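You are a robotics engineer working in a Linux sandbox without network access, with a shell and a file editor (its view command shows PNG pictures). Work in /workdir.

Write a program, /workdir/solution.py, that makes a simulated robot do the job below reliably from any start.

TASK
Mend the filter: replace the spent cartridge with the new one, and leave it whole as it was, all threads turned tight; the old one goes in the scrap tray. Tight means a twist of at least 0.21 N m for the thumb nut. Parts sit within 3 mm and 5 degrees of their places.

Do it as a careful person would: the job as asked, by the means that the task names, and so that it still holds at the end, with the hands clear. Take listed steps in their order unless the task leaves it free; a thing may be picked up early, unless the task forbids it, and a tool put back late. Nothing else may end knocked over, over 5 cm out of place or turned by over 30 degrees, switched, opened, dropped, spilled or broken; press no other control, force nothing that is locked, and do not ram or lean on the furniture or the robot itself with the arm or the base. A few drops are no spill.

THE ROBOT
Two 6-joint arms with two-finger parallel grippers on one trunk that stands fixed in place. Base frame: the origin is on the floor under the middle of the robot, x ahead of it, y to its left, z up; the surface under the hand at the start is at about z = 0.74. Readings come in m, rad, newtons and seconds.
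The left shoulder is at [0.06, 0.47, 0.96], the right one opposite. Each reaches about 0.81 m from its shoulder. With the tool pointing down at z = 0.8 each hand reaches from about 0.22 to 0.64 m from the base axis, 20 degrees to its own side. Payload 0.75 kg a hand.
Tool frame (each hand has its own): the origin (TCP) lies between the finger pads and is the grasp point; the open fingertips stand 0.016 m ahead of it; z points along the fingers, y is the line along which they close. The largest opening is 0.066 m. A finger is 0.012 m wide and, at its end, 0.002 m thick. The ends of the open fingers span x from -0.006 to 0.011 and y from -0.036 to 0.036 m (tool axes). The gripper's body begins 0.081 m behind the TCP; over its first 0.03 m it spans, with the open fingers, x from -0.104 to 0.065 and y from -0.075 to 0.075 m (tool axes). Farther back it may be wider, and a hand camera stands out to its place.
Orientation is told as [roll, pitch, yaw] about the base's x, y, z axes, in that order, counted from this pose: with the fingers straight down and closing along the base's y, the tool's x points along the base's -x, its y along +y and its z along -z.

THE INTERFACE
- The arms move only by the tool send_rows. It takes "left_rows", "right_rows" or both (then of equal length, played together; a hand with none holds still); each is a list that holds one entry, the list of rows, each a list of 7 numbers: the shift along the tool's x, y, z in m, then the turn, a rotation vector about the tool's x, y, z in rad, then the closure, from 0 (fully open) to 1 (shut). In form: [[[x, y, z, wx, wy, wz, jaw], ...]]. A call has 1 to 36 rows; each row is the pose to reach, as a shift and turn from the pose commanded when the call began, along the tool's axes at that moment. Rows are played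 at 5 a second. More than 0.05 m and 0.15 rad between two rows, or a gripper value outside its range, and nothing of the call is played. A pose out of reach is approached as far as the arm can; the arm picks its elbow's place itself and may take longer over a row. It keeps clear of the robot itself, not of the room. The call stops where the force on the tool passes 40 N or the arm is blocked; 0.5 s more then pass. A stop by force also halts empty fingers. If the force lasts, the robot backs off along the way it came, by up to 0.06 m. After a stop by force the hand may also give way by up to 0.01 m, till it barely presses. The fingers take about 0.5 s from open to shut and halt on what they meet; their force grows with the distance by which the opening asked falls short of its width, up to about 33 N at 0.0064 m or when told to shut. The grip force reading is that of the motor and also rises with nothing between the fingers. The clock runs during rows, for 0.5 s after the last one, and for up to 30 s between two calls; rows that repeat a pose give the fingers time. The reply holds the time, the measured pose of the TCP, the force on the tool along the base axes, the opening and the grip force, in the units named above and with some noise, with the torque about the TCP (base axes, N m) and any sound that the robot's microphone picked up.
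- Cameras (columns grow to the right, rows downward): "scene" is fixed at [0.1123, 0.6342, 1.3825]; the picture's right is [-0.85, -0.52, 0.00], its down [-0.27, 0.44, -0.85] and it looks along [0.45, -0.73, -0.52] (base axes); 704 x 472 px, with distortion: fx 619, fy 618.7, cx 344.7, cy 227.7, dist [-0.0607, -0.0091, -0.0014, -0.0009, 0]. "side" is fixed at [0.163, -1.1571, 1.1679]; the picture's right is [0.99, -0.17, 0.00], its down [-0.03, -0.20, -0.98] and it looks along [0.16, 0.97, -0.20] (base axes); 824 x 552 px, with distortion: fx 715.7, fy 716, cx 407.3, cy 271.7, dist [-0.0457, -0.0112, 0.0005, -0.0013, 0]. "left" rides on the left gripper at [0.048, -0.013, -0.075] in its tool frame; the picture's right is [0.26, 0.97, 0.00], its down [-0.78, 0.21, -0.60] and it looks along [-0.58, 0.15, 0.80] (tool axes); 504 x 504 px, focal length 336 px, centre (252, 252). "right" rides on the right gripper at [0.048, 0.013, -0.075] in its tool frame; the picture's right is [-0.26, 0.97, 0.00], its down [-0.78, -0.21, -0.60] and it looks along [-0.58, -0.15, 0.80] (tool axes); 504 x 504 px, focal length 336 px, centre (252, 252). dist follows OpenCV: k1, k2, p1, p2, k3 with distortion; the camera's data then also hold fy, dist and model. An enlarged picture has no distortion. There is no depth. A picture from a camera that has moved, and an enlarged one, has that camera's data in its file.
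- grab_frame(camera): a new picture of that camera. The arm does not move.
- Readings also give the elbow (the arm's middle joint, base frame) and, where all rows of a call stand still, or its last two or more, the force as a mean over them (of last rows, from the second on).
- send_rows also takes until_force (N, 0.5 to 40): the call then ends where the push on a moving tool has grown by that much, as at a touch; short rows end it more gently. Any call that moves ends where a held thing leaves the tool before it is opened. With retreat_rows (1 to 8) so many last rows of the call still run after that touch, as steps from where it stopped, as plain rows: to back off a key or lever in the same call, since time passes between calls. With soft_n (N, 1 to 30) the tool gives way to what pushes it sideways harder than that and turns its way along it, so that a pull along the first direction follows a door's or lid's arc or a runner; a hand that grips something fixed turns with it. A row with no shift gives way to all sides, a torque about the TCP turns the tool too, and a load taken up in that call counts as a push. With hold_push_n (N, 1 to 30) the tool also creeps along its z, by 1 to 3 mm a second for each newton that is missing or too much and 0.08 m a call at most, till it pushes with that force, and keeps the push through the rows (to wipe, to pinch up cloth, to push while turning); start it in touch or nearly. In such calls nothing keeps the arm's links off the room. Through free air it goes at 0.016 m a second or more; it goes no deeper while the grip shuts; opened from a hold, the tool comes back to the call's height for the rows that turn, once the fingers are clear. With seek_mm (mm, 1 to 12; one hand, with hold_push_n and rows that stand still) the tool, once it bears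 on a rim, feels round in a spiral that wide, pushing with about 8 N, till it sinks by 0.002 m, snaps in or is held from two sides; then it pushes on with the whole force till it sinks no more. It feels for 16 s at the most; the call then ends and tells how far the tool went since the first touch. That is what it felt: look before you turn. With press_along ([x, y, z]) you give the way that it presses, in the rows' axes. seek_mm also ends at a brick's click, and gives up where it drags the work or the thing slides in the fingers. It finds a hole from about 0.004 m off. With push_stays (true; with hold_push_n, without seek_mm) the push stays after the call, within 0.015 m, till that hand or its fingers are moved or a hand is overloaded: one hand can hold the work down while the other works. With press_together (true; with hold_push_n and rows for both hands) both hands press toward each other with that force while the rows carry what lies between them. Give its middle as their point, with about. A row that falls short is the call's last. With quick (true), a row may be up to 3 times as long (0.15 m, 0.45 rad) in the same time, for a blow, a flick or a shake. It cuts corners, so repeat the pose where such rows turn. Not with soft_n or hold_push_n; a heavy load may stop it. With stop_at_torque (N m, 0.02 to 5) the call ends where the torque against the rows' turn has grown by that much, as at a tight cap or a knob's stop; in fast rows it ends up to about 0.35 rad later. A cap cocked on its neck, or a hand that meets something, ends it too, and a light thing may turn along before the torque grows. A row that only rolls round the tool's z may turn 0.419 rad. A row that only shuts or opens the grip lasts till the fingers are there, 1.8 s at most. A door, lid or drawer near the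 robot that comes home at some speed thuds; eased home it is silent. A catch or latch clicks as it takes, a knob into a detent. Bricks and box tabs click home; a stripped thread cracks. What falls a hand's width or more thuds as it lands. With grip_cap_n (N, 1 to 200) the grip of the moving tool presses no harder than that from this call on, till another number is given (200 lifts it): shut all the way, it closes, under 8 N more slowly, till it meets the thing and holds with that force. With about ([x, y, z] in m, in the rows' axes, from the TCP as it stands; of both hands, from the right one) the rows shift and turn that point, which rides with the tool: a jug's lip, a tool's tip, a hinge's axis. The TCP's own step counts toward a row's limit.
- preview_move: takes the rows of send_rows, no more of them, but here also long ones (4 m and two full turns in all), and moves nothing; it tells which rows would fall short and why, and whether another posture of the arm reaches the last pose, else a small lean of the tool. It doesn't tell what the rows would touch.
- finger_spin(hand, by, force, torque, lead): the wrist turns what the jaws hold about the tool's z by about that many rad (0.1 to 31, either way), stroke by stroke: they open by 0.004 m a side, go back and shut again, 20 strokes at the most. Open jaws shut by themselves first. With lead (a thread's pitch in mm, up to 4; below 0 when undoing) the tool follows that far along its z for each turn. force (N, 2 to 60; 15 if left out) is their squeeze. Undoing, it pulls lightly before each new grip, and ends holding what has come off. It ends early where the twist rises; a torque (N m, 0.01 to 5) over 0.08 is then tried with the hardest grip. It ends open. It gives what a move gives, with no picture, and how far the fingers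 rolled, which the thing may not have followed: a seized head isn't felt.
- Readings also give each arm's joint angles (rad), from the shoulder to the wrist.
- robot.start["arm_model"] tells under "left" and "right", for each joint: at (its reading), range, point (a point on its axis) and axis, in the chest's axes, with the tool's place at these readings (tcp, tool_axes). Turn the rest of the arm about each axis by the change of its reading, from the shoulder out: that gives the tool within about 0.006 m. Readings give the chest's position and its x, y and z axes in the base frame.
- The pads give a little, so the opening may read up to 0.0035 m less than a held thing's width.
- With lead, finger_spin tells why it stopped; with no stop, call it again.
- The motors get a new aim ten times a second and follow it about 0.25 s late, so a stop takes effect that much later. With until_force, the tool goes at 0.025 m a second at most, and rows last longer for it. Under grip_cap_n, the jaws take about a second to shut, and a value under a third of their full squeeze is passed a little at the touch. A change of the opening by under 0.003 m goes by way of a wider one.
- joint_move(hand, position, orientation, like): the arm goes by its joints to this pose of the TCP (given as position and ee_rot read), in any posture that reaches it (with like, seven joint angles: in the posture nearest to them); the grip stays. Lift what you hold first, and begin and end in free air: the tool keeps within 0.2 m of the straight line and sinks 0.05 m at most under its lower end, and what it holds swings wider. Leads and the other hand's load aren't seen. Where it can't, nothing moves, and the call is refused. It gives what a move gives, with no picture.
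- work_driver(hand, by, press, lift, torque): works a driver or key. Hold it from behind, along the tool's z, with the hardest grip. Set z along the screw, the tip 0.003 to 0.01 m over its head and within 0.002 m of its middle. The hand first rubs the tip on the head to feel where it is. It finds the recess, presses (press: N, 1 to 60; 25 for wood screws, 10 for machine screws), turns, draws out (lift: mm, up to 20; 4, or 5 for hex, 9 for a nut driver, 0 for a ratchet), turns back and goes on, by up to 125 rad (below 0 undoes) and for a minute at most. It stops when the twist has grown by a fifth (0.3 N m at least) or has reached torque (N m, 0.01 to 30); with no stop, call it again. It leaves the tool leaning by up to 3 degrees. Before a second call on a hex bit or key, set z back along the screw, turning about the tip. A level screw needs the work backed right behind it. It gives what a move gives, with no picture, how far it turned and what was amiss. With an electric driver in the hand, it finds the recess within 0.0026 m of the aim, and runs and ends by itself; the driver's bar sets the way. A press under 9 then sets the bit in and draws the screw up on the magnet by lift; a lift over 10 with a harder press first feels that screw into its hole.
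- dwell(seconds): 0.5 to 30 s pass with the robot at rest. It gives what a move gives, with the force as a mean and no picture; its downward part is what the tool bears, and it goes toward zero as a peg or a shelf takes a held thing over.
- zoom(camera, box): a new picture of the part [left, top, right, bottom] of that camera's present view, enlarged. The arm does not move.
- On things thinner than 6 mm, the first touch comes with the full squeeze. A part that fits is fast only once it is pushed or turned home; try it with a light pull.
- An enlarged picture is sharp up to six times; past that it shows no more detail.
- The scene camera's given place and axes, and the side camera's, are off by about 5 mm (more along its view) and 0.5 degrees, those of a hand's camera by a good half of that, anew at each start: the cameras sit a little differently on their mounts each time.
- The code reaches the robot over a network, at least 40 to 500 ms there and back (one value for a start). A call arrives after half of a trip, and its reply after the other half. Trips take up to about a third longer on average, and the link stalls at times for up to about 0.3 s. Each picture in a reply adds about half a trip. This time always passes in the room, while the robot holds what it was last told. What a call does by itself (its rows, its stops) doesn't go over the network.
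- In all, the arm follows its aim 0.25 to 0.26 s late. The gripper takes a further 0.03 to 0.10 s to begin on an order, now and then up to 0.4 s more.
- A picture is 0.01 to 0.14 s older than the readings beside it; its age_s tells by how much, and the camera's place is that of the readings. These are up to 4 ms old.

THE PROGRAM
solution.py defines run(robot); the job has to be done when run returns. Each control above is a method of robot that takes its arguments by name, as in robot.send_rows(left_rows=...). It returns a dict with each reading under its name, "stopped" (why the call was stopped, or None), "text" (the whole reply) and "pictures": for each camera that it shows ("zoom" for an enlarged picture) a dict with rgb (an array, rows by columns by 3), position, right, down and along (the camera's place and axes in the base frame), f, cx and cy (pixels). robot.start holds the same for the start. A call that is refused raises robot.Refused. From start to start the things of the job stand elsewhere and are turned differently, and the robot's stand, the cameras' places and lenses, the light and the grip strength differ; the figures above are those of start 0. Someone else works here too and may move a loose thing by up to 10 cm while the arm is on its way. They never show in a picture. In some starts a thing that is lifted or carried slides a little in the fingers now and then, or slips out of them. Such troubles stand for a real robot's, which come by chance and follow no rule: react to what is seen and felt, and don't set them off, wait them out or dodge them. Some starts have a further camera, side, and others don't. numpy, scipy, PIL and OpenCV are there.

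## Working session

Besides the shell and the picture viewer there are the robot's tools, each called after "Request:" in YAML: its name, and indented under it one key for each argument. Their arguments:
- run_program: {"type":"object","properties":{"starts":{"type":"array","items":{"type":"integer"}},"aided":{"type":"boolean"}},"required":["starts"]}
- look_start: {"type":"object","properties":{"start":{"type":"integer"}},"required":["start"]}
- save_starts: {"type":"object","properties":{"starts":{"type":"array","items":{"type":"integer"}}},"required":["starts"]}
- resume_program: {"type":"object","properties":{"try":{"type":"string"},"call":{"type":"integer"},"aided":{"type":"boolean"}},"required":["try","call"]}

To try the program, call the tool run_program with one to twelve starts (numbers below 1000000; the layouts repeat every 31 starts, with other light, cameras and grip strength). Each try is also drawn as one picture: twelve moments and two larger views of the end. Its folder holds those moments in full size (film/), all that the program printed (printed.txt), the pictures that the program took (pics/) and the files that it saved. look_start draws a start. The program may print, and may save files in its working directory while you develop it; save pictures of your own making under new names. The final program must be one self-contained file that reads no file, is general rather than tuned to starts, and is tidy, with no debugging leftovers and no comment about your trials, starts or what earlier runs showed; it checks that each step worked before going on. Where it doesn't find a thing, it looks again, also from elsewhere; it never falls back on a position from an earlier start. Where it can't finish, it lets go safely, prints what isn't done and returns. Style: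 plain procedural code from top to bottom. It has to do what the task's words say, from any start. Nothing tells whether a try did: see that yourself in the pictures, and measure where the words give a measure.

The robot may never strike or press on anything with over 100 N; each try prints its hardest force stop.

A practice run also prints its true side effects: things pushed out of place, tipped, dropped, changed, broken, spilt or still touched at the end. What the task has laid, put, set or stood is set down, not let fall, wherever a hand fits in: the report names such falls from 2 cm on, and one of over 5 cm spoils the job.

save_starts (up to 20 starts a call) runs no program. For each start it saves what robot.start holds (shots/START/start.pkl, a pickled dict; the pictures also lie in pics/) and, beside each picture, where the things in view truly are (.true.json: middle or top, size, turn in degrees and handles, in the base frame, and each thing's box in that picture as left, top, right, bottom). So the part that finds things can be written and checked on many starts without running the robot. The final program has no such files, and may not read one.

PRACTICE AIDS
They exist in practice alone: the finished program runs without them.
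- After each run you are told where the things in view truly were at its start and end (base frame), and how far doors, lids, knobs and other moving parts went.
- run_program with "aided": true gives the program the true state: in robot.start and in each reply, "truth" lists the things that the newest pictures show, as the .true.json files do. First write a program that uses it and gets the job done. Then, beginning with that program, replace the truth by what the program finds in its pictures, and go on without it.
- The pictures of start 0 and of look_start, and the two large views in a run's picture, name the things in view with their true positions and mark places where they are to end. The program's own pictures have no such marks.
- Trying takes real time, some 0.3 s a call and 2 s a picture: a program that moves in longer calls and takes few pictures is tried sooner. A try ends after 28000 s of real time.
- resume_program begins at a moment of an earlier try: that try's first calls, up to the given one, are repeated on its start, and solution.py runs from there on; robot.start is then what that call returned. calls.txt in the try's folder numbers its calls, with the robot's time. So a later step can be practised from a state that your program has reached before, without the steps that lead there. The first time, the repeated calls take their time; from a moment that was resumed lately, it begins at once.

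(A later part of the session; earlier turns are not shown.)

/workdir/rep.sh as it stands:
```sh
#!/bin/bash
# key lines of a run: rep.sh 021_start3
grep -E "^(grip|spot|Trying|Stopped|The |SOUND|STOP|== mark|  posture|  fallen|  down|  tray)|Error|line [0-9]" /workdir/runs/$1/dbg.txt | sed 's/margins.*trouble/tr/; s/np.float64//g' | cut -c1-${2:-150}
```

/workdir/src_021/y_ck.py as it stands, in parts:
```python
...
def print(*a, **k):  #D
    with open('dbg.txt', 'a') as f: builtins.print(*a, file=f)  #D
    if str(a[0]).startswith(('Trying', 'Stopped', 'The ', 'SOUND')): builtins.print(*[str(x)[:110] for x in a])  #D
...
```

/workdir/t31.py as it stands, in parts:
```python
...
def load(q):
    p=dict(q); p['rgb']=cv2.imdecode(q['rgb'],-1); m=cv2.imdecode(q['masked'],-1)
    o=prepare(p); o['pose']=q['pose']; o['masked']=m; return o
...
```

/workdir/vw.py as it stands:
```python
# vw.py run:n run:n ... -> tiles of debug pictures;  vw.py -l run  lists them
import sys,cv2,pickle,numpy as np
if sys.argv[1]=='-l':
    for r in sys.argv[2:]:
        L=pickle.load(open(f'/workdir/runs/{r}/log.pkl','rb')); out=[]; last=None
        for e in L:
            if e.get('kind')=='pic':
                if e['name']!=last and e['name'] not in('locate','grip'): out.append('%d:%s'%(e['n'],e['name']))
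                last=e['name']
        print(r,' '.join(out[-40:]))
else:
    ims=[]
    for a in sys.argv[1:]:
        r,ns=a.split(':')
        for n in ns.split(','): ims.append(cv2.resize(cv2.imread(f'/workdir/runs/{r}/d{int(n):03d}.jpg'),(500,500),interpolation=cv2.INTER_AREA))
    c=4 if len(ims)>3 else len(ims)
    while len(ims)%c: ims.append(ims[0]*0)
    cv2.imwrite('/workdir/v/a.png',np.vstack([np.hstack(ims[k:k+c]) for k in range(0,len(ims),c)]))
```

Request:
run_program:
  starts: [47,60,61,62,63,64,65,66,67,68,69,70]
  aided: true

```text
start 47: the program ran to its end; ended at 480 s after 278 calls; force stops 0; side effects: none; picture: runs/024_start47/film.png
truly, at the start (base frame, m): new cartridge middle [0.472, 0.258, 0.787], turned 108.0 degrees; filter bell middle [0.483, 0.07, 0.822], turned -90.0 degrees; thumb nut middle [0.483, 0.07, 0.884], turned -90.0 degrees; spent cartridge middle [0.483, 0.07, 0.817], turned -90.0 degrees; scrap top [0.473, -0.145, 0.744], turned -90.0 degrees; scrap tray middle [0.473, -0.145, 0.754], turned -90.0 degrees; plunger knob middle [0.403, 0.425, 0.752], turned -90.0 degrees; locking collar middle [0.498, 0.425, 0.751], turned -90.0 degrees
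truly, at the end (base frame, m): new cartridge middle [0.483, 0.071, 0.817], turned 92.0 degrees; filter bell middle [0.484, 0.07, 0.822], turned -89.0 degrees; thumb nut middle [0.483, 0.07, 0.884], turned 134.0 degrees; spent cartridge middle [0.476, -0.137, 0.791], turned -104.0 degrees; scrap top [0.473, -0.145, 0.744], turned -90.0 degrees; plunger knob middle [0.403, 0.425, 0.752], turned -90.0 degrees; locking collar middle [0.498, 0.425, 0.751], turned -90.0 degrees; plunger knob middle [0.403, 0.52, 0.752], turned -90.0 degrees; cane sugar box middle [0.398, -0.512, 0.755], turned 3.0 degrees; scrap tray middle [0.473, -0.145, 0.754], turned -90.0 degrees; shipping label middle [0.581, -0.492, 0.815], turned -90.0 degrees; locking collar middle [0.498, 0.52, 0.751], turned -90.0 degrees; spout middle [0.602, 0.437, 0.787], turned -90.0 degrees; drip coffee box middle [0.398, -0.607, 0.761], turned -2.0 degrees; spout middle [0.602, 0.493, 0.787], turned -90.0 degrees; label feeder middle [0.614, -0.492, 0.777], turned -90.0 degrees
The thumb nut was tightened with 0.36 N m.

start 60: the program ran to its end; ended at 527 s after 286 calls; force stops 0; side effects: none; picture: runs/024_start60/film.png
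truly, at the start (base frame, m): new cartridge middle [0.521, 0.143, 0.787], turned -150.0 degrees; filter bell middle [0.433, -0.03, 0.822], turned -90.0 degrees; thumb nut middle [0.433, -0.03, 0.884], turned -90.0 degrees; spent cartridge middle [0.433, -0.03, 0.817], turned -90.0 degrees; scrap top [0.423, -0.245, 0.744], turned -90.0 degrees; plunger knob middle [0.353, 0.325, 0.752], turned -90.0 degrees; locking collar middle [0.448, 0.325, 0.751], turned -90.0 degrees; scrap tray middle [0.423, -0.245, 0.754], turned -90.0 degrees; spout middle [0.552, 0.337, 0.787], turned -90.0 degrees; plunger knob middle [0.353, 0.42, 0.752], turned -90.0 degrees; locking collar middle [0.448, 0.42, 0.751], turned -90.0 degrees
truly, at the end (base frame, m): new cartridge middle [0.433, -0.03, 0.817], turned -169.0 degrees; filter bell middle [0.433, -0.029, 0.822], turned -89.0 degrees; thumb nut middle [0.433, -0.03, 0.884], turned 143.0 degrees; spent cartridge middle [0.422, -0.242, 0.791], turned -107.0 degrees; scrap top [0.423, -0.245, 0.744], turned -90.0 degrees; plunger knob middle [0.353, 0.325, 0.752], turned -90.0 degrees; plunger knob middle [0.353, 0.42, 0.752], turned -90.0 degrees; locking collar middle [0.448, 0.325, 0.751], turned -90.0 degrees; scrap tray middle [0.423, -0.245, 0.754], turned -90.0 degrees; locking collar middle [0.448, 0.42, 0.751], turned -90.0 degrees; spout middle [0.552, 0.337, 0.787], turned -90.0 degrees; spout middle [0.552, 0.393, 0.787], turned -90.0 degrees; spout holder middle [0.578, 0.365, 0.752], turned -90.0 degrees; cane sugar box middle [0.348, -0.612, 0.755], turned 3.0 degrees; shipping label middle [0.531, -0.592, 0.815], turned -90.0 degrees; label feeder middle [0.564, -0.592, 0.777], turned -90.0 degrees
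Trying again: the thumb nut is not where it was
The thumb nut was tightened with 0.36 N m.

start 61: the program ran to its end; ended at 565 s after 279 calls; force stops 0; side effects: none; picture: runs/024_start61/film.png
truly, at the start (base frame, m): new cartridge middle [0.444, 0.225, 0.787], turned 38.0 degrees; filter bell middle [0.483, 0.07, 0.822], turned -90.0 degrees; thumb nut middle [0.483, 0.07, 0.884], turned -90.0 degrees; spent cartridge middle [0.483, 0.07, 0.817], turned -90.0 degrees; scrap top [0.473, -0.145, 0.744], turned -90.0 degrees; scrap tray middle [0.473, -0.145, 0.754], turned -90.0 degrees; plunger knob middle [0.403, 0.425, 0.752], turned -90.0 degrees
truly, at the end (base frame, m): new cartridge middle [0.483, 0.07, 0.817], turned 28.0 degrees; filter bell middle [0.484, 0.07, 0.822], turned -90.0 degrees; thumb nut middle [0.483, 0.07, 0.884], turned 132.0 degrees; spent cartridge middle [0.481, -0.139, 0.791], turned -104.0 degrees; scrap top [0.473, -0.145, 0.744], turned -90.0 degrees; plunger knob middle [0.403, 0.425, 0.752], turned -90.0 degrees; locking collar middle [0.498, 0.425, 0.751], turned -90.0 degrees; plunger knob middle [0.403, 0.52, 0.752], turned -90.0 degrees; cane sugar box middle [0.398, -0.512, 0.755], turned 3.0 degrees; scrap tray middle [0.473, -0.145, 0.754], turned -90.0 degrees; shipping label middle [0.581, -0.492, 0.815], turned -90.0 degrees; locking collar middle [0.498, 0.52, 0.751], turned -90.0 degrees; spout middle [0.602, 0.437, 0.787], turned -90.0 degrees; drip coffee box middle [0.398, -0.607, 0.761], turned -2.0 degrees; spout middle [0.602, 0.493, 0.787], turned -90.0 degrees; label feeder middle [0.614, -0.492, 0.777], turned -90.0 degrees
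The thumb nut was tightened with 0.35 N m.

start 62: the program ran to its end; ended at 578 s after 311 calls; force stops 0; side effects: none; picture: runs/024_start62/film.png
truly, at the start (base frame, m): new cartridge middle [0.347, 0.113, 0.787], turned -116.0 degrees; filter bell middle [0.433, 0.02, 0.822], turned -90.0 degrees; thumb nut middle [0.433, 0.02, 0.884], turned -90.0 degrees; spent cartridge middle [0.433, 0.02, 0.817], turned -90.0 degrees; scrap top [0.423, -0.195, 0.744], turned -90.0 degrees; scrap tray middle [0.423, -0.195, 0.754], turned -90.0 degrees; plunger knob middle [0.353, 0.375, 0.752], turned -90.0 degrees; locking collar middle [0.448, 0.375, 0.751], turned -90.0 degrees
truly, at the end (base frame, m): new cartridge middle [0.433, 0.02, 0.817], turned -115.0 degrees; filter bell middle [0.433, 0.021, 0.822], turned -90.0 degrees; thumb nut middle [0.433, 0.02, 0.884], turned 127.0 degrees; spent cartridge middle [0.428, -0.192, 0.791], turned -106.0 degrees; scrap top [0.423, -0.195, 0.744], turned -90.0 degrees; plunger knob middle [0.353, 0.375, 0.752], turned -90.0 degrees; locking collar middle [0.448, 0.375, 0.751], turned -90.0 degrees; plunger knob middle [0.353, 0.47, 0.752], turned -90.0 degrees; scrap tray middle [0.423, -0.195, 0.754], turned -90.0 degrees; cane sugar box middle [0.348, -0.562, 0.755], turned 3.0 degrees; shipping label middle [0.531, -0.542, 0.815], turned -90.0 degrees; spout holder middle [0.578, 0.415, 0.752], turned -90.0 degrees; label feeder middle [0.564, -0.542, 0.777], turned -90.0 degrees; drip coffee box middle [0.348, -0.657, 0.761], turned -2.0 degrees
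Trying again: the place for the thumb nut has changed
Trying again: the place for the thumb nut has changed
Trying again: the place for the thumb nut has changed
The thumb nut was tightened with 0.37 N m.

start 63: the program ran to its end; ended at 593 s after 308 calls; force stops 0; side effects: none; picture: runs/024_start63/film.png
truly, at the start (base frame, m): new cartridge middle [0.356, 0.128, 0.787], turned -97.0 degrees; filter bell middle [0.433, -0.03, 0.822], turned -90.0 degrees; thumb nut middle [0.433, -0.03, 0.884], turned -90.0 degrees; spent cartridge middle [0.433, -0.03, 0.817], turned -90.0 degrees; scrap top [0.423, -0.245, 0.744], turned -90.0 degrees; scrap tray middle [0.423, -0.245, 0.754], turned -90.0 degrees; plunger knob middle [0.353, 0.325, 0.752], turned -90.0 degrees; locking collar middle [0.448, 0.325, 0.751], turned -90.0 degrees; spout middle [0.552, 0.337, 0.787], turned -90.0 degrees; plunger knob middle [0.353, 0.42, 0.752], turned -90.0 degrees; spout middle [0.552, 0.393, 0.787], turned -90.0 degrees; locking collar middle [0.448, 0.42, 0.751], turned -90.0 degrees
truly, at the end (base frame, m): new cartridge middle [0.433, -0.029, 0.817], turned -101.0 degrees; filter bell middle [0.433, -0.03, 0.822], turned -80.0 degrees; thumb nut middle [0.433, -0.03, 0.884], turned 135.0 degrees; spent cartridge middle [0.424, -0.244, 0.791], turned -108.0 degrees; scrap top [0.423, -0.245, 0.744], turned -90.0 degrees; plunger knob middle [0.353, 0.325, 0.752], turned -90.0 degrees; plunger knob middle [0.353, 0.42, 0.752], turned -90.0 degrees; locking collar middle [0.448, 0.325, 0.751], turned -90.0 degrees; scrap tray middle [0.423, -0.245, 0.754], turned -90.0 degrees; locking collar middle [0.448, 0.42, 0.751], turned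 -90.0 degrees; spout middle [0.552, 0.337, 0.787], turned -90.0 degrees; spout middle [0.552, 0.393, 0.787], turned -90.0 degrees; spout holder middle [0.578, 0.365, 0.752], turned -90.0 degrees; cane sugar box middle [0.348, -0.612, 0.755], turned 3.0 degrees; shipping label middle [0.531, -0.592, 0.815], turned -90.0 degrees; label feeder middle [0.564, -0.592, 0.777], turned -90.0 degrees
SOUND thud 200.3
Trying again: stopped in row 8 (right hand): the held thing left the tool; the commanded pose is now the measured one
The thumb nut was tightened with 0.37 N m.

start 64: the program ran to its end; ended at 478 s after 265 calls; force stops 0; side effects: none; picture: runs/024_start64/film.png
truly, at the start (base frame, m): new cartridge middle [0.303, 0.061, 0.787], turned -25.0 degrees; filter bell middle [0.433, 0.07, 0.822], turned -90.0 degrees; thumb nut middle [0.433, 0.07, 0.884], turned -90.0 degrees; spent cartridge middle [0.433, 0.07, 0.817], turned -90.0 degrees; scrap top [0.423, -0.145, 0.744], turned -90.0 degrees; plunger knob middle [0.353, 0.425, 0.752], turned -90.0 degrees; locking collar middle [0.448, 0.425, 0.751], turned -90.0 degrees; scrap tray middle [0.423, -0.145, 0.754], turned -90.0 degrees; spout middle [0.552, 0.437, 0.787], turned -90.0 degrees; plunger knob middle [0.353, 0.52, 0.752], turned -90.0 degrees; spout middle [0.552, 0.493, 0.787], turned -90.0 degrees; locking collar middle [0.448, 0.52, 0.751], turned -90.0 degrees; spout holder middle [0.578, 0.465, 0.752], turned -90.0 degrees
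truly, at the end (base frame, m): new cartridge middle [0.433, 0.07, 0.817], turned -13.0 degrees; filter bell middle [0.433, 0.07, 0.822], turned -90.0 degrees; thumb nut middle [0.433, 0.07, 0.884], turned 130.0 degrees; spent cartridge middle [0.429, -0.138, 0.791], turned -104.0 degrees; scrap top [0.423, -0.145, 0.744], turned -90.0 degrees; plunger knob middle [0.353, 0.425, 0.752], turned -90.0 degrees; locking collar middle [0.448, 0.425, 0.751], turned -90.0 degrees; plunger knob middle [0.353, 0.52, 0.752], turned -90.0 degrees; cane sugar box middle [0.348, -0.512, 0.755], turned 3.0 degrees; scrap tray middle [0.423, -0.145, 0.754], turned -90.0 degrees; shipping label middle [0.531, -0.492, 0.815], turned -90.0 degrees; spout middle [0.552, 0.437, 0.787], turned -90.0 degrees; locking collar middle [0.448, 0.52, 0.751], turned -90.0 degrees; spout middle [0.552, 0.493, 0.787], turned -90.0 degrees; drip coffee box middle [0.348, -0.607, 0.761], turned -2.0 degrees; label feeder middle [0.564, -0.492, 0.777], turned -90.0 degrees
The thumb nut was tightened with 0.37 N m.

start 65: the program ran to its end; ended at 567 s after 282 calls; force stops 0; side effects: none; picture: runs/024_start65/film.png
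truly, at the start (base frame, m): new cartridge middle [0.508, 0.156, 0.787], turned -46.0 degrees; filter bell middle [0.433, 0.02, 0.822], turned -90.0 degrees; thumb nut middle [0.433, 0.02, 0.884], turned -90.0 degrees; spent cartridge middle [0.433, 0.02, 0.817], turned -90.0 degrees; scrap top [0.423, -0.195, 0.744], turned -90.0 degrees; scrap tray middle [0.423, -0.195, 0.754], turned -90.0 degrees; plunger knob middle [0.353, 0.375, 0.752], turned -90.0 degrees; locking collar middle [0.448, 0.375, 0.751], turned -90.0 degrees; spout middle [0.552, 0.387, 0.787], turned -90.0 degrees; plunger knob middle [0.353, 0.47, 0.752], turned -90.0 degrees
truly, at the end (base frame, m): new cartridge middle [0.433, 0.02, 0.817], turned -62.0 degrees; filter bell middle [0.434, 0.02, 0.822], turned -89.0 degrees; thumb nut middle [0.433, 0.02, 0.884], turned 124.0 degrees; spent cartridge middle [0.428, -0.194, 0.791], turned -106.0 degrees; scrap top [0.423, -0.195, 0.744], turned -90.0 degrees; plunger knob middle [0.353, 0.375, 0.752], turned -90.0 degrees; locking collar middle [0.448, 0.375, 0.751], turned -90.0 degrees; plunger knob middle [0.353, 0.47, 0.752], turned -90.0 degrees; scrap tray middle [0.423, -0.195, 0.754], turned -90.0 degrees; locking collar middle [0.448, 0.47, 0.751], turned -90.0 degrees; spout middle [0.552, 0.387, 0.787], turned -90.0 degrees; spout middle [0.552, 0.443, 0.787], turned -90.0 degrees; cane sugar box middle [0.348, -0.562, 0.755], turned 3.0 degrees; shipping label middle [0.531, -0.542, 0.815], turned -90.0 degrees; spout holder middle [0.578, 0.415, 0.752], turned -90.0 degrees; label feeder middle [0.564, -0.542, 0.777], turned -90.0 degrees
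The thumb nut was tightened with 0.38 N m.

start 66: the program ran to its end; ended at 565 s after 280 calls; force stops 0; side effects: none; picture: runs/024_start66/film.png
truly, at the start (base frame, m): new cartridge middle [0.478, 0.342, 0.787], turned 87.0 degrees; filter bell middle [0.483, 0.07, 0.822], turned -90.0 degrees; thumb nut middle [0.483, 0.07, 0.884], turned -90.0 degrees; spent cartridge middle [0.483, 0.07, 0.817], turned -90.0 degrees; scrap top [0.473, -0.145, 0.744], turned -90.0 degrees; scrap tray middle [0.473, -0.145, 0.754], turned -90.0 degrees; plunger knob middle [0.403, 0.425, 0.752], turned -90.0 degrees; locking collar middle [0.498, 0.425, 0.751], turned -90.0 degrees; plunger knob middle [0.403, 0.52, 0.752], turned -90.0 degrees; spout middle [0.602, 0.437, 0.787], turned -90.0 degrees; locking collar middle [0.498, 0.52, 0.751], turned -90.0 degrees; spout middle [0.602, 0.493, 0.787], turned -90.0 degrees
truly, at the end (base frame, m): new cartridge middle [0.483, 0.07, 0.817], turned 59.0 degrees; filter bell middle [0.483, 0.07, 0.822], turned -47.0 degrees; thumb nut middle [0.483, 0.07, 0.884], turned 132.0 degrees; spent cartridge middle [0.48, -0.139, 0.791], turned -104.0 degrees; scrap top [0.473, -0.145, 0.744], turned -90.0 degrees; plunger knob middle [0.403, 0.425, 0.752], turned -90.0 degrees; locking collar middle [0.498, 0.425, 0.751], turned -90.0 degrees; cane sugar box middle [0.398, -0.512, 0.755], turned 3.0 degrees; plunger knob middle [0.403, 0.52, 0.752], turned -90.0 degrees; scrap tray middle [0.473, -0.145, 0.754], turned -90.0 degrees; shipping label middle [0.581, -0.492, 0.815], turned -90.0 degrees; locking collar middle [0.498, 0.52, 0.751], turned -90.0 degrees; spout middle [0.602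, 0.437, 0.787], turned -90.0 degrees; drip coffee box middle [0.398, -0.607, 0.761], turned -2.0 degrees; spout middle [0.602, 0.493, 0.787], turned -90.0 degrees; label feeder middle [0.614, -0.492, 0.777], turned -90.0 degrees
The thumb nut was tightened with 0.38 N m.

start 67: the program ran to its end; ended at 582 s after 271 calls; force stops 0; side effects: none; picture: runs/024_start67/film.png
truly, at the start (base frame, m): new cartridge middle [0.449, 0.383, 0.787], turned 120.0 degrees; filter bell middle [0.433, 0.12, 0.822], turned -90.0 degrees; thumb nut middle [0.433, 0.12, 0.884], turned -90.0 degrees; spent cartridge middle [0.433, 0.12, 0.817], turned -90.0 degrees; scrap top [0.423, -0.095, 0.744], turned -90.0 degrees; scrap tray middle [0.423, -0.095, 0.754], turned -90.0 degrees
truly, at the end (base frame, m): new cartridge middle [0.433, 0.12, 0.817], turned 89.0 degrees; filter bell middle [0.433, 0.12, 0.822], turned -89.0 degrees; thumb nut middle [0.433, 0.12, 0.884], turned 134.0 degrees; spent cartridge middle [0.433, -0.09, 0.791], turned -102.0 degrees; scrap top [0.423, -0.095, 0.744], turned -90.0 degrees; cane sugar box middle [0.348, -0.462, 0.755], turned 3.0 degrees; shipping label middle [0.531, -0.442, 0.815], turned -90.0 degrees; locking collar middle [0.448, 0.475, 0.751], turned -90.0 degrees; drip coffee box middle [0.348, -0.557, 0.761], turned -2.0 degrees; spout middle [0.552, 0.487, 0.787], turned -90.0 degrees; label feeder middle [0.564, -0.442, 0.777], turned -90.0 degrees; plunger knob middle [0.353, 0.57, 0.752], turned -90.0 degrees; scrap tray middle [0.423, -0.095, 0.754], turned -90.0 degrees; cocoa tin middle [0.468, -0.567, 0.76], turned -90.0 degrees; spout middle [0.552, 0.543, 0.787], turned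 -90.0 degrees; spout holder middle [0.578, 0.515, 0.752], turned -90.0 degrees
truly, parts that move: brown carton left bottom flap turns from 90 (shut) to 0 (open) degrees: 0 at the start, 0 to 0 on the way, 0 at the end
The thumb nut was tightened with 0.35 N m.

start 68: the program ran to its end; ended at 492 s after 278 calls; force stops 0; side effects: none; picture: runs/024_start68/film.png
truly, at the start (base frame, m): new cartridge middle [0.298, 0.009, 0.787], turned -4.0 degrees; filter bell middle [0.433, 0.02, 0.822], turned -90.0 degrees; thumb nut middle [0.433, 0.02, 0.884], turned -90.0 degrees; spent cartridge middle [0.433, 0.02, 0.817], turned -90.0 degrees; scrap top [0.423, -0.195, 0.744], turned -90.0 degrees; scrap tray middle [0.423, -0.195, 0.754], turned -90.0 degrees; plunger knob middle [0.353, 0.375, 0.752], turned -90.0 degrees; leaflet middle [0.632, 0.109, 0.873], turned -90.0 degrees
truly, at the end (base frame, m): new cartridge middle [0.433, 0.02, 0.817], turned 9.0 degrees; filter bell middle [0.433, 0.019, 0.822], turned -89.0 degrees; thumb nut middle [0.433, 0.02, 0.884], turned 126.0 degrees; spent cartridge middle [0.427, -0.189, 0.791], turned -105.0 degrees; scrap top [0.423, -0.195, 0.744], turned -90.0 degrees; plunger knob middle [0.353, 0.375, 0.752], turned -90.0 degrees; locking collar middle [0.448, 0.375, 0.751], turned -90.0 degrees; plunger knob middle [0.353, 0.47, 0.752], turned -90.0 degrees; scrap tray middle [0.423, -0.195, 0.754], turned -90.0 degrees; spout middle [0.552, 0.387, 0.787], turned -90.0 degrees; locking collar middle [0.448, 0.47, 0.751], turned -90.0 degrees; spout middle [0.552, 0.443, 0.787], turned -90.0 degrees; cane sugar box middle [0.348, -0.562, 0.755], turned 3.0 degrees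; shipping label middle [0.531, -0.542, 0.815], turned -90.0 degrees; spout holder middle [0.578, 0.415, 0.752], turned -90.0 degrees; label feeder middle [0.564, -0.542, 0.777], turned -90.0 degrees
The thumb nut was tightened with 0.39 N m.

start 69: the program ran to its end; ended at 493 s after 277 calls; force stops 0; side effects: none; picture: runs/024_start69/film.png
truly, at the start (base frame, m): new cartridge middle [0.486, 0.23, 0.787], turned -64.0 degrees; filter bell middle [0.483, 0.07, 0.822], turned -90.0 degrees; thumb nut middle [0.483, 0.07, 0.884], turned -90.0 degrees; spent cartridge middle [0.483, 0.07, 0.817], turned -90.0 degrees; scrap top [0.473, -0.145, 0.744], turned -90.0 degrees; scrap tray middle [0.473, -0.145, 0.754], turned -90.0 degrees; plunger knob middle [0.403, 0.425, 0.752], turned -90.0 degrees; locking collar middle [0.498, 0.425, 0.751], turned -90.0 degrees
truly, at the end (base frame, m): new cartridge middle [0.483, 0.07, 0.817], turned -78.0 degrees; filter bell middle [0.484, 0.07, 0.822], turned -89.0 degrees; thumb nut middle [0.483, 0.07, 0.884], turned 132.0 degrees; spent cartridge middle [0.476, -0.137, 0.791], turned -104.0 degrees; scrap top [0.473, -0.145, 0.744], turned -90.0 degrees; cane sugar box middle [0.398, -0.512, 0.755], turned 3.0 degrees; locking collar middle [0.498, 0.425, 0.751], turned -90.0 degrees; scrap tray middle [0.473, -0.145, 0.754], turned -90.0 degrees; shipping label middle [0.581, -0.492, 0.815], turned -90.0 degrees; spout middle [0.602, 0.437, 0.787], turned -90.0 degrees; drip coffee box middle [0.398, -0.607, 0.761], turned -2.0 degrees; label feeder middle [0.614, -0.492, 0.777], turned -90.0 degrees; cocoa tin middle [0.518, -0.617, 0.76], turned -90.0 degrees
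The thumb nut was tightened with 0.38 N m.

start 70: the program ran to its end; ended at 584 s after 261 calls; force stops 0; side effects: none; picture: runs/024_start70/film.png
truly, at the start (base frame, m): new cartridge middle [0.301, 0.159, 0.787], turned -8.0 degrees; filter bell middle [0.433, 0.07, 0.822], turned -90.0 degrees; thumb nut middle [0.433, 0.07, 0.884], turned -90.0 degrees; spent cartridge middle [0.433, 0.07, 0.817], turned -90.0 degrees; scrap top [0.423, -0.145, 0.744], turned -90.0 degrees; scrap tray middle [0.423, -0.145, 0.754], turned -90.0 degrees; plunger knob middle [0.353, 0.425, 0.752], turned -90.0 degrees
truly, at the end (base frame, m): new cartridge middle [0.434, 0.07, 0.817], turned -3.0 degrees; filter bell middle [0.434, 0.07, 0.822], turned -92.0 degrees; thumb nut middle [0.433, 0.07, 0.884], turned 127.0 degrees; spent cartridge middle [0.429, -0.14, 0.791], turned -104.0 degrees; scrap top [0.423, -0.145, 0.744], turned -90.0 degrees; plunger knob middle [0.353, 0.425, 0.752], turned -90.0 degrees; locking collar middle [0.448, 0.425, 0.751], turned -90.0 degrees; cane sugar box middle [0.348, -0.512, 0.755], turned 3.0 degrees; shipping label middle [0.531, -0.492, 0.815], turned -90.0 degrees; plunger knob middle [0.353, 0.52, 0.752], turned -90.0 degrees; scrap tray middle [0.423, -0.145, 0.754], turned -90.0 degrees; spout middle [0.552, 0.437, 0.787], turned -90.0 degrees; locking collar middle [0.448, 0.52, 0.751], turned -90.0 degrees; spout middle [0.552, 0.493, 0.787], turned -90.0 degrees; label feeder middle [0.564, -0.492, 0.777], turned -90.0 degrees; drip coffee box middle [0.348, -0.607, 0.761], turned -2.0 degrees
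The thumb nut was tightened with 0.38 N m.
```

```bash
cd /workdir; for s in 60 62 63; do echo "--- $s"; ./rep.sh 024_start$s 150 | head -32; done; grep -n "ground" runs/024_start62/dbg.txt; python3 vw.py -l 024_start62 024_start60
```

```text
--- 60
  tray fit [435.4, -236.9, 737.1] yaw 1.58 match 0.47 180
  tray fit [434.4, -229.1, 739.8] yaw 1.58 match 0.49 180
== mark step0 call 25 t 30.9
spot nut [-123.3, 24.1, -0.0] tr 0.00
  down [-0.2, 0.5, 0.3] low 0.0003 [-1.4  -0.9   0.3  -0.06  0.01 -0.04]
== mark step1 call 86 t 157.0
spot bell [-113.3, -75.9, -0.0] tr 0.00
  down [1.5, 1.5, 1.2] low 0.0010 [-1.6  -1.2   4.1  -0.03  0.01 -0.04]
== mark step2 call 110 t 195.2
  tray fit [433.8, -229.0, 739.7] yaw 1.58 match 0.49 180
  tray [[214.8, -12.0, 30.0], [214.8, -12.0, 124.0]]
  down [1.9, 1.5, 1.5] low 0.0012 [ 0.2   0.5   5.8  -0.21  0.08 -0.03]
  tray fit [435.9, -228.8, 739.6] yaw 1.58 match 0.43 165
  tray [[1.7, 0.3, 5.3], [1.7, 0.3, 99.3]]
== mark step3 call 140 t 243.6
grip new left cost 0.49 tilt 0.43 roll -0.00 lean 0.00 [87.0, 173.1, 47.0]
== mark step4 call 167 t 289.7
grip bell right cost 0.28 tilt 0.23 roll -0.00 lean 0.00 [-112.4, -75.3, 52.5]
== mark step5 call 197 t 340.6
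grip nut right cost 0.05 tilt 0.00 roll -0.00 lean 0.00 [-123.7, 24.9, 9.9]
Trying again: the thumb nut is not where it was
  posture [(73, 0.0, 0.74), (51, 0.79, 0.62), (51, 0.78, 0.62), (50, 0.76, 0.64)]
grip nut right cost 0.21 tilt 0.00 roll -0.32 lean 0.00 [-153.3, 101.6, 10.5]
  posture [(44, 0.0, 0.58), (20, 0.4, 0.45), (17, 0.44, 0.46), (17, 0.43, 0.46)]
grip nut right cost 0.21 tilt 0.00 roll -0.32 lean 0.00 [-152.7, 100.2, 10.8]
== mark nut_on call 231 t 396.8
STOP ['chest position: [-0.0001, 0.0001, 0.9602]', 'chest axes: [[1.0, 0.0, 0.0001], [0.0, 1.0, 0.0], [-0.0001, 0.0, 1.0]]', 'stopped in row 13 (right
The thumb nut was tightened with 0.36 N m.
== mark step6 call 280 t 515.9
--- 62
  tray fit [434.2, -200.2, 741.0] yaw 1.57 match 0.50 119
  tray fit [425.7, -198.4, 737.1] yaw 1.58 match 0.54 165
== mark step0 call 26 t 33.8
spot nut [-111.6, -46.6, 0.0] tr 0.00
Trying again: the place for the thumb nut has changed
spot nut [-111.6, -46.6, 0.0] tr 0.00
Trying again: the place for the thumb nut has changed
spot nut [-111.6, -46.6, 0.0] tr 0.00
Trying again: the place for the thumb nut has changed
spot nut [-141.6, -56.6, 0.0] tr 0.12
  down [0.2, -0.6, -0.9] low -0.0009 [ 2.8  -3.9   2.3   0.13  0.08 -0.01]
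== mark step1 call 115 t 208.9
spot bell [-111.6, 243.4, 0.0] tr 0.00
  down [2.6, 0.2, 2.0] low 0.0018 [ 0.8  -0.7   0.    0.05  0.11 -0.01]
== mark step2 call 139 t 249.7
  tray fit [434.6, -199.9, 740.9] yaw 1.58 match 0.49 114
  tray fit [425.8, -198.6, 737.3] yaw 1.58 match 0.54 165
  tray [[215.1, -7.3, 30.0], [215.1, -7.3, 124.0]]
  down [1.9, 1.5, 1.5] low 0.0013 [-0.5  -0.3   0.8   0.07 -0.08 -0.01]
  tray fit [433.9, -201.7, 741.4] yaw 1.57 match 0.52 117
  tray fit [426.7, -200.6, 737.0] yaw 1.57 match 0.49 151
  tray [[3.8, -1.6, 5.4], [3.8, -1.6, 99.4]]
== mark step3 call 170 t 299.6
grip new left cost 0.27 tilt 0.22 roll -0.00 lean 0.00 [-86.8, 95.5, 47.0]
== mark step4 call 202 t 354.1
grip bell left cost 0.28 tilt 0.25 roll -0.00 lean 0.00 [-108.8, 243.2, 52.9]
== mark step5 call 231 t 403.1
grip nut left cost 0.06 tilt 0.00 roll -0.00 lean 0.00 [-141.8, -57.6, 9.4]
== mark nut_on call 249 t 432.5
STOP ['chest position: [0.0002, 0.0001, 0.96]', 'chest axes: [[1.0, 0.0, 0.0], [0.0, 1.0, 0.0], [0.0, 0.0, 1.0]]', 'stopped in row 13 (left hand): the
The thumb nut was tightened with 0.37 N m.
== mark step6 call 305 t 566.0
--- 63
  tray fit [430.1, -243.8, 737.9] yaw 1.57 match 0.46 180
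  tray fit [431.4, -236.2, 741.0] yaw 1.57 match 0.49 180
== mark step0 call 25 t 34.6
spot nut [-131.5, 9.8, 0.0] tr 0.00
  down [0.4, 0.4, -0.5] low -0.0005 [ 0.6   0.8   3.   -0.16  0.01  0.01]
== mark step1 call 86 t 166.8
spot bell [-111.5, -80.2, 0.0] tr 0.00
STOP ['chest axes: [[1.0, 0.0, 0.0], [0.0, 1.0, 0.0], [0.0, 0.0, 1.0]]', 'heard: thud', 'stopped in row 8 (right hand): the held thing left the tool; 
SOUND thud 200.3
Trying again: stopped in row 8 (right hand): the held thing left the tool; the commanded pose is now the measured one
grip bell right cost 0.26 tilt 0.21 roll -0.00 lean 0.00 [-110.6, -80.0, 52.0]
spot bell [-111.5, -80.2, 0.0] tr 0.00
  down [1.9, 1.5, 1.7] low 0.0015 [ 0.4  -0.3   5.4   0.09  0.15  0.02]
== mark step2 call 142 t 257.8
  tray fit [431.5, -236.2, 740.8] yaw 1.57 match 0.49 180
  tray [[216.4, -10.1, 30.0], [216.4, -10.1, 124.0]]
  down [2.5, 0.7, 1.8] low 0.0015 [-2.5  -1.6   5.5   0.1  -0.12 -0.01]
  tray fit [435.2, -236.4, 740.5] yaw 1.57 match 0.40 166
  tray [[1.1, 2.0, 5.9], [1.1, 2.0, 99.9]]
== mark step3 call 172 t 308.7
grip new left cost 0.42 tilt 0.37 roll -0.00 lean 0.00 [-76.5, 157.1, 47.0]
== mark step4 call 198 t 355.9
grip bell right cost 0.26 tilt 0.21 roll -0.00 lean 0.00 [-110.1, -78.7, 53.4]
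== mark step5 call 228 t 410.6
grip nut right cost 0.05 tilt 0.00 roll -0.00 lean 0.00 [-131.8, 10.3, 10.0]
== mark nut_on call 251 t 448.9
STOP ['chest position: [-0.0002, -0.0001, 0.9602]', 'chest axes: [[1.0, 0.0, 0.0], [0.0, 1.0, 0.0], [0.0, 0.0, 1.0]]', 'stopped in row 14 (right hand)
The thumb nut was tightened with 0.37 N m.
== mark step6 call 302 t 581.4
94:  ground table 187 0.48
120:  ground table 190 0.36
146:  ground table 188 0.64
158:  ground table 188 0.96
194:  ground table 5 0.61
217:  ground ruddy 0 None
024_start62 3:survey 8:survey 18:mishap 20:survey 24:mishap 26:survey 30:mishap 32:survey 37:left nut 38:survey 42:bell 48:left bell 49:survey 53:spent 59:left spent 60:survey 64:new 71:left new 73:bell 81:left bell 83:nut 89:left nut
024_start60 3:survey 8:survey 19:left nut 20:survey 24:bell 30:left bell 31:survey 35:spent 41:left spent 42:survey 46:new 53:left new 55:bell 63:left bell 65:nut 66:mishap 68:on rod? 69:survey 73:examine 75:nut 81:left nut
```

```bash
cd /workdir && python3 vw.py 024_start62:17,23,29,35,20,21,22,46; sed -n 88,96p runs/024_start62/dbg.txt | cut -c1-200
```

```text
      TRUE nut [-1.0, 0.0, 163.0] yaw -53.0 tilt 1 mine-true [1.0, 0.0, -18.5] t 133.4
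  grip nut [1.3, 0.0, 2.1, -0.6, 14.0] match 0.72 72 w 0.0287 tilt -0.01
      TRUE nut [1.0, -2.0, 183.0] yaw 149.0 tilt 4 mine-true [0.0, 0.1, 1.1] t 139.6
spot nut [-111.6, -46.6, 0.0] margins [15.0, 283.6, 19.3, 126.6, 51.0, 128.9, 74.3] trouble 0.00
  grip nut [0.2, 0.4, -0.5, -0.1, -0.1] match 0.74 73 w 0.0287 tilt -0.01
      TRUE nut [-113.0, -47.0, 178.0] yaw 140.0 tilt 0 mine-true [0.0, 0.4, -0.4] t 142.9
  ground table 187 0.48
Trying again: the place for the thumb nut has changed
   truth [('new cartridge', [0.347, 0.113, 0.787], 0), ('filter bell', [0.433, 0.02, 0.822], 0), ('thumb nut', [0.32, -0.027, 0.918], 0), ('spent cartridge', [0.433, 0.02, 0.817], 0), ('scrap tray', [
```

View /workdir/v/a.png

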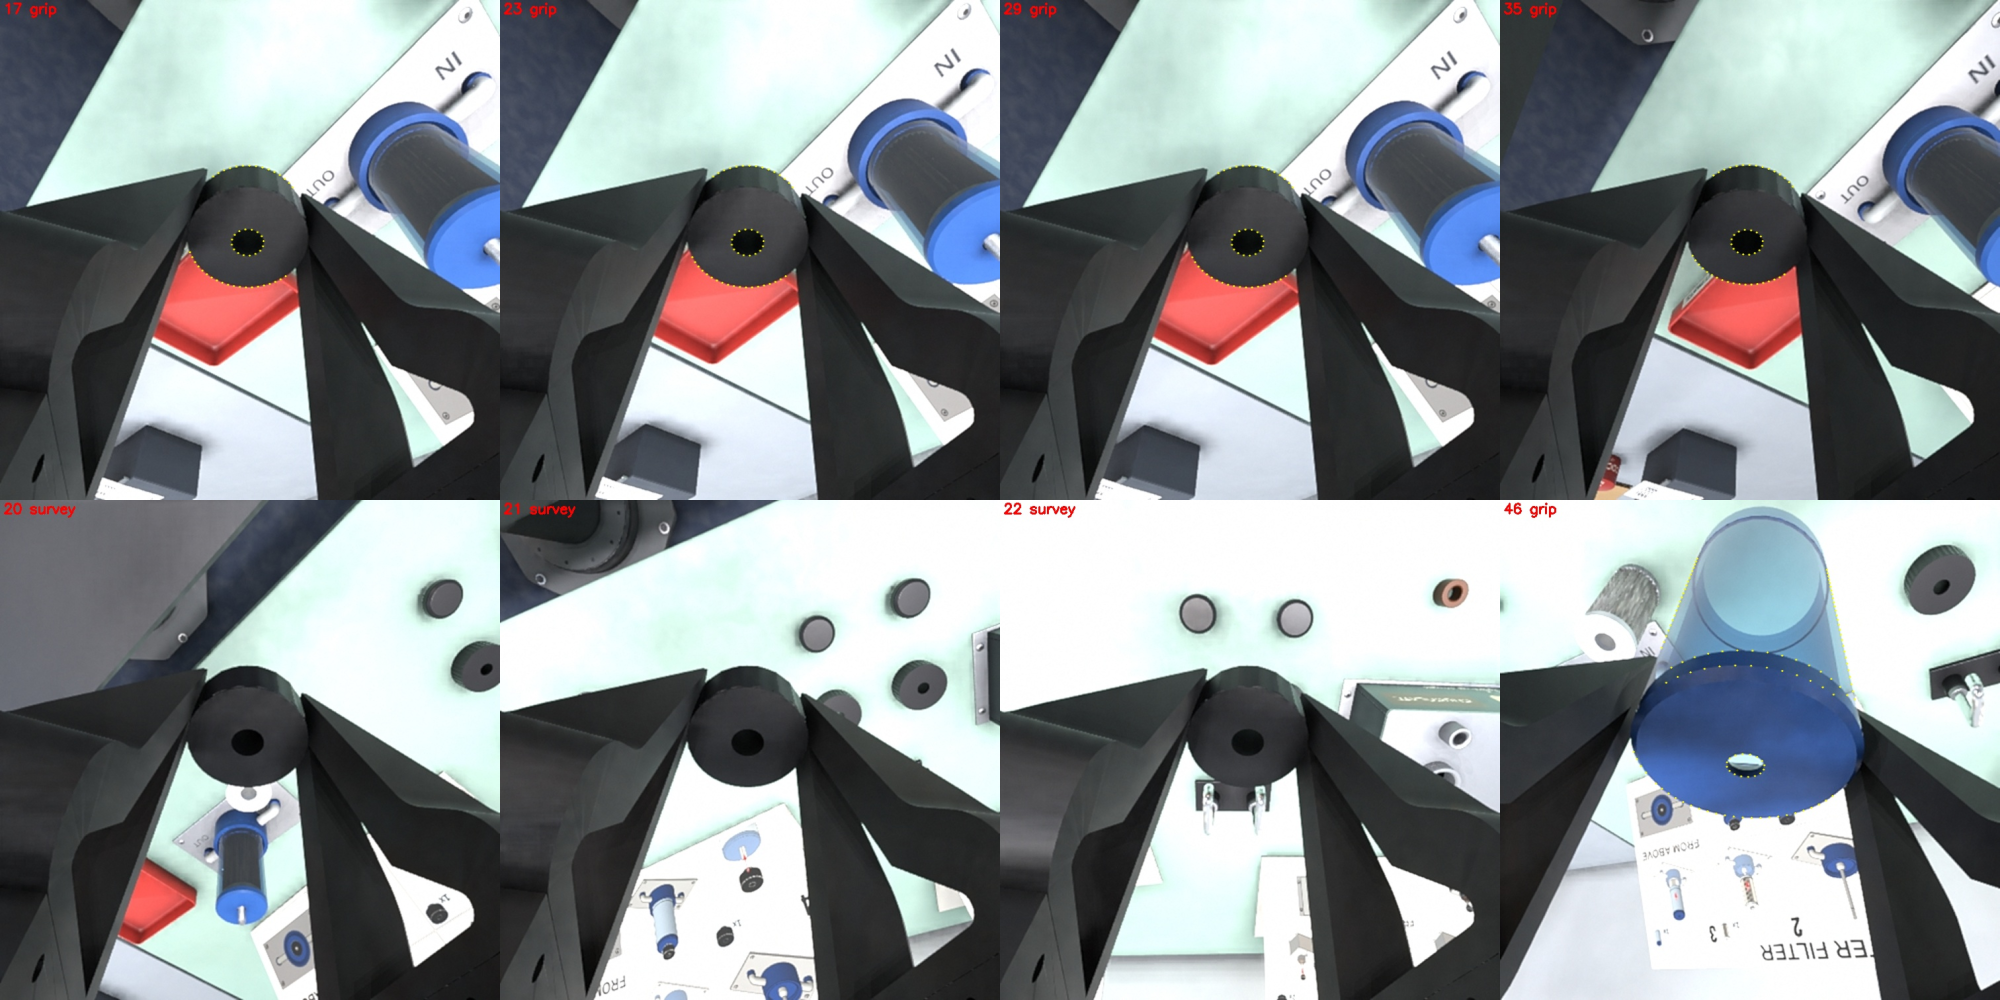

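```bash
cd /workdir && export OPENBLAS_NUM_THREADS=1; ls shots | wc -l; cat > t33.py <<'E'
import glob,cv2,numpy as np,re,pickle
seen={}
for r in sorted(glob.glob('runs/0[12]*_start*'),reverse=True):
    s=int(r.split('start')[1])
    if s in seen: continue
    try: L=pickle.load(open(r+'/log.pkl','rb'))
    except Exception: continue
    P=[e for e in L if isinstance(e,dict) and e.get('kind')=='pic' and e['name']=='survey']
    if len(P)<6: continue
    out={}
    for e in P:
        p=e['pic']; im=p['rgb']; m=p['masked']
        if im.ndim<3: im=cv2.imdecode(im,-1); m=cv2.imdecode(m,-1)
        hand='L' if p['position'][1]>0 else 'R'
        v=im[m==0].astype(float); g=(2*v[:,1]-v[:,0]-v[:,2])/(v.sum(1)+30)>0.04
        out.setdefault(hand,[]).append(((v[:,1]>=250).mean(),np.median(v[g,1]) if g.sum()>100 else 255,np.percentile(v[:,1],85)))
    seen[s]=out
for s,o in sorted(seen.items()):
    print(s,'  '.join('%s clip %.2f G %3.0f-%3.0f'%(h,max(x[0] for x in v),min(x[1] for x in v),max(x[1] for x in v)) for h,v in sorted(o.items())))
E
python3 t33.py
```

```text
31
0 L clip 0.10 G 172-215  R clip 0.00 G 153-175
1 L clip 0.00 G 192-197  R clip 0.24 G 197-240
2 L clip 0.11 G 203-226  R clip 0.01 G 168-182
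3 L clip 0.00 G 158-188  R clip 0.02 G 155-199
4 L clip 0.00 G 172-200  R clip 0.01 G 181-197
5 L clip 0.28 G 209-240  R clip 0.48 G 202-253
6 L clip 0.02 G 192-204  R clip 0.00 G 150-176
7 L clip 0.09 G 190-217  R clip 0.02 G 169-205
8 L clip 0.19 G 183-237  R clip 0.20 G 176-238
9 L clip 0.01 G 166-202  R clip 0.01 G 162-188
10 L clip 0.14 G 189-231  R clip 0.10 G 165-219
11 L clip 0.00 G 188-207  R clip 0.22 G 202-231
13 L clip 0.01 G 155-184  R clip 0.04 G 166-187
15 L clip 0.00 G 163-183  R clip 0.01 G 178-207
16 L clip 0.01 G 181-213  R clip 0.01 G 149-183
18 L clip 0.18 G 225-226  R clip 0.17 G 194-231
19 L clip 0.04 G 198-215  R clip 0.00 G 163-194
21 L clip 0.04 G 188-230  R clip 0.06 G 186-212
22 L clip 0.28 G 201-239  R clip 0.04 G 193-228
23 L clip 0.00 G 152-176  R clip 0.00 G 138-162
24 L clip 0.07 G 204-220  R clip 0.05 G 184-218
27 L clip 0.00 G 167-192  R clip 0.02 G 164-194
29 L clip 0.00 G 183-191  R clip 0.00 G 150-184
36 L clip 0.12 G 197-220  R clip 0.04 G 181-204
47 L clip 0.01 G 171-206  R clip 0.02 G 159-205
55 L clip 0.00 G 166-186  R clip 0.01 G 177-204
57 L clip 0.05 G 194-219  R clip 0.02 G 171-196
60 L clip 0.00 G 151-156  R clip 0.00 G 152-173
61 L clip 0.19 G 204-230  R clip 0.00 G 172-202
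62 L clip 0.84 G 222-253  R clip 0.01 G 170-194
63 L clip 0.00 G 176-178  R clip 0.00 G 150-182
64 L clip 0.23 G 204-234  R clip 0.52 G 235-254
65 L clip 0.00 G 177-197  R clip 0.05 G 188-214
66 L clip 0.00 G 165-182  R clip 0.02 G 165-190
67 L clip 0.00 G 145-158  R clip 0.02 G 156-180
68 L clip 0.00 G 161-184  R clip 0.01 G 153-178
69 L clip 0.03 G 208-231  R clip 0.05 G 189-232
70 L clip 0.00 G 157-183  R clip 0.03 G 157-187
```

```bash
cd /workdir && export OPENBLAS_NUM_THREADS=1; for s in 62 64 65; do grep -E "  hand|mount|^filter" runs/024_start$s/dbg.txt | sed 's/fix.*match/m/' | tr '\n' ';' | cut -c1-900; echo; grep -E "candidate new|see new" runs/024_start$s/dbg.txt | head -14 | cut -c1-100; done; python3 vw.py 024_start62:6,7,8,9,41,42,64,66
```

```text
mount left [-0.1, -0.3, -0.8, 0.6, 0.3, -1.1] 0.83;mount right [-0.2, 0.5, -0.6, 1.5, 0.2, -2.9] 0.85;filter [433.7, 26.7, 731.2] 0.55 502;  hand right m 0.54 450;mount right [-0.6, 0.0, -1.0, 1.3, 0.3, -2.7] 0.84;  hand right m 0.54 450;  hand left m 0.53 449;mount left [-0.3, -0.5, -1.3, 0.9, 0.2, -1.4] 0.85;  hand left m 0.52 450;  hand left m 0.54 398;  hand left m 0.52 372;  hand left m 0.55 413;  hand right m 0.60 408;  hand left m 0.58 373;  hand left m 0.56 396;  hand left m 0.52 397;STOP ['chest position: [0.0002, 0.0001, 0.96]', 'chest axes: [[1.0, 0.0, 0.0], [0.0, 1.0, 0.0], [0.0, 0.0, 1.0]]', 'stopped in row 13 (left hand): the torque grew by the amount asked; the commanded pose is now the measured one'] 554.7;

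  candidate new [345.0, 110.8, 740.0] 0.86
  see new [1.4, -1.8, 0.5, 0.6, -2.2] match 0.73 344 lean 0.00 low 0.000
  candidate new [548.8, 211.3, 740.0] 0.63
  see new [0.1, -5.9, -2.2, 7.6, 2.5] match 0.16 299 lean 0.01 low -0.002
  candidate new [522.0, 184.0, 740.0] 0.58
  see new [5.9, -9.1, -0.0, 7.6, 3.1] match 0.16 282 lean 0.01 low -0.000
  candidate new [647.5, -142.5, 740.0] 0.63
  see new [6.5, 0.2, -0.6, 7.5, 8.6] match 0.20 344 lean 0.01 low -0.001
  candidate new [596.3, -151.2, 740.0] 0.57
  see new [-6.8, 17.9, 0.3, 10.0, 6.7] match 0.15 344 lean 0.01 low 0.000
  candidate new [459.2, -332.6, 740.0] 0.56
  see new [-8.0, -9.5, -1.0, -19.9, -1.9] match 0.29 272 lean 0.02 low -0.001
  candidate new [310.4, -347.9, 740.0] 0.52
  see new [5.5, 20.6, 1.1, -10.8, -2.4] match 0.10 332 lean 0.01 low 0.001
mount left [-0.6, -0.5, 0.5, -0.5, 0.3, 1.3] 0.81;mount right [0.7, 1.7, -3.9, 0.7, 0.3, -1.2] 0.86;filter [443.1, 67.6, 741.0] 0.55 497;  hand right m 0.56 441;mount right [0.5, 1.7, -4.0, 0.6, 0.2, -1.5] 0.87;  hand right m 0.56 441;  hand left m 0.53 430;mount left [-1.3, -0.5, -0.3, -0.1, -0.1, 1.1] 0.86;  hand left m 0.53 431;  hand left m 0.49 418;  hand left m 0.48 378;  hand left m 0.53 420;  hand right m 0.61 412;  hand left m 0.59 382;  hand left m 0.56 403;  hand left m 0.54 405;STOP ['chest position: [-0.0, 0.0001, 0.9599]', 'chest axes: [[1.0, 0.0, 0.0], [0.0, 1.0, 0.0], [0.0, 0.0, 1.0]]', 'stopped in row 13 (left hand): the torque grew by the amount asked; the commanded pose is now the measured one'] 454.6;

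  candidate new [310.0, 60.0, 740.0] 0.84
  see new [2.3, -4.2, 1.5, 2.5, -2.8] match 0.57 344 lean 0.00 low 0.001
  candidate new [282.5, -205.0, 740.0] 0.74
  see new [-15.7, 1.0, -0.5, 0.1, -0.2] match 0.03 330 lean 0.00 low -0.000
  candidate new [345.0, 360.0, 740.0] 0.69
  see new [8.5, -4.0, -0.3, 6.0, -1.0] match 0.13 292 lean 0.01 low -0.000
  candidate new [645.0, -231.9, 740.0] 0.59
  see new [-3.5, -21.9, -1.7, 8.5, -3.6] match 0.13 344 lean 0.01 low -0.002
  candidate new [480.0, -255.0, 740.0] 0.57
  see new [-14.0, -0.7, -4.8, 7.1, -14.0] match 0.19 342 lean 0.02 low -0.005
  candidate new [485.0, -200.0, 740.0] 0.55
  see new [-10.4, -0.0, -1.7, 0.6, -10.0] match 0.10 342 lean 0.01 low -0.002
  candidate new [376.7, -224.2, 740.0] 0.5
  see new [11.5, -14.6, -1.8, 4.7, -10.0] match 0.22 132 lean 0.01 low -0.002
mount left [-2.0, 2.4, -0.7, -0.5, 0.1, 0.5] 0.77;mount right [4.0, 0.0, -1.1, 3.1, 0.1, -6.1] 0.8;filter [430.4, 36.1, 726.4] 0.56 500;  hand right m 0.52 448;mount right [3.2, -0.5, -1.3, 2.6, -0.0, -4.9] 0.84;  hand right m 0.51 444;  hand left m 0.54 433;mount left [-1.9, 2.3, -1.4, -0.3, 0.2, 0.2] 0.85;  hand left m 0.54 433;  hand left m 0.51 405;  hand left m 0.51 381;  hand left m 0.55 418;  hand right m 0.57 399;  hand left m 0.59 380;  hand left m 0.56 406;  hand left m 0.54 402;STOP ['chest position: [-0.0002, -0.0, 0.9599]', 'chest axes: [[1.0, 0.0, 0.0], [0.0, 1.0, 0.0], [0.0, 0.0, 1.0]]', 'stopped in row 14 (left hand): the torque grew by the amount asked; the commanded pose is now the measured one'] 541.2;

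  candidate new [501.7, 163.3, 740.0] 0.69
  see new [1.9, -2.2, 1.4, 0.9, -3.6] match 0.69 272 lean 0.00 low 0.001
  candidate new [345.5, -312.2, 740.0] 0.55
  see new [-5.2, -10.8, -0.6, -9.7, -4.0] match 0.08 340 lean 0.01 low -0.001
  candidate new [297.5, -310.0, 740.0] 0.55
  see new [-3.3, -12.7, -0.0, -7.4, -0.7] match 0.07 338 lean 0.01 low -0.000
  candidate new [657.5, -157.5, 740.0] 0.57
  see new [-11.5, 14.0, -1.6, 6.6, 1.6] match 0.19 344 lean 0.01 low -0.002
  candidate new [330.0, -320.0, 740.0] 0.56
  see new [-4.1, -14.7, -0.2, -7.5, -0.6] match 0.22 322 lean 0.01 low -0.000
  candidate new [272.2, -327.2, 740.0] 0.55
  see new [-8.9, -6.7, 0.8, -3.7, -6.0] match 0.15 164 lean 0.01 low 0.001
  candidate new [310.6, -336.2, 740.0] 0.5
  see new [1.6, 15.6, 1.0, -7.9, -3.0] match 0.08 332 lean 0.01 low 0.001
```

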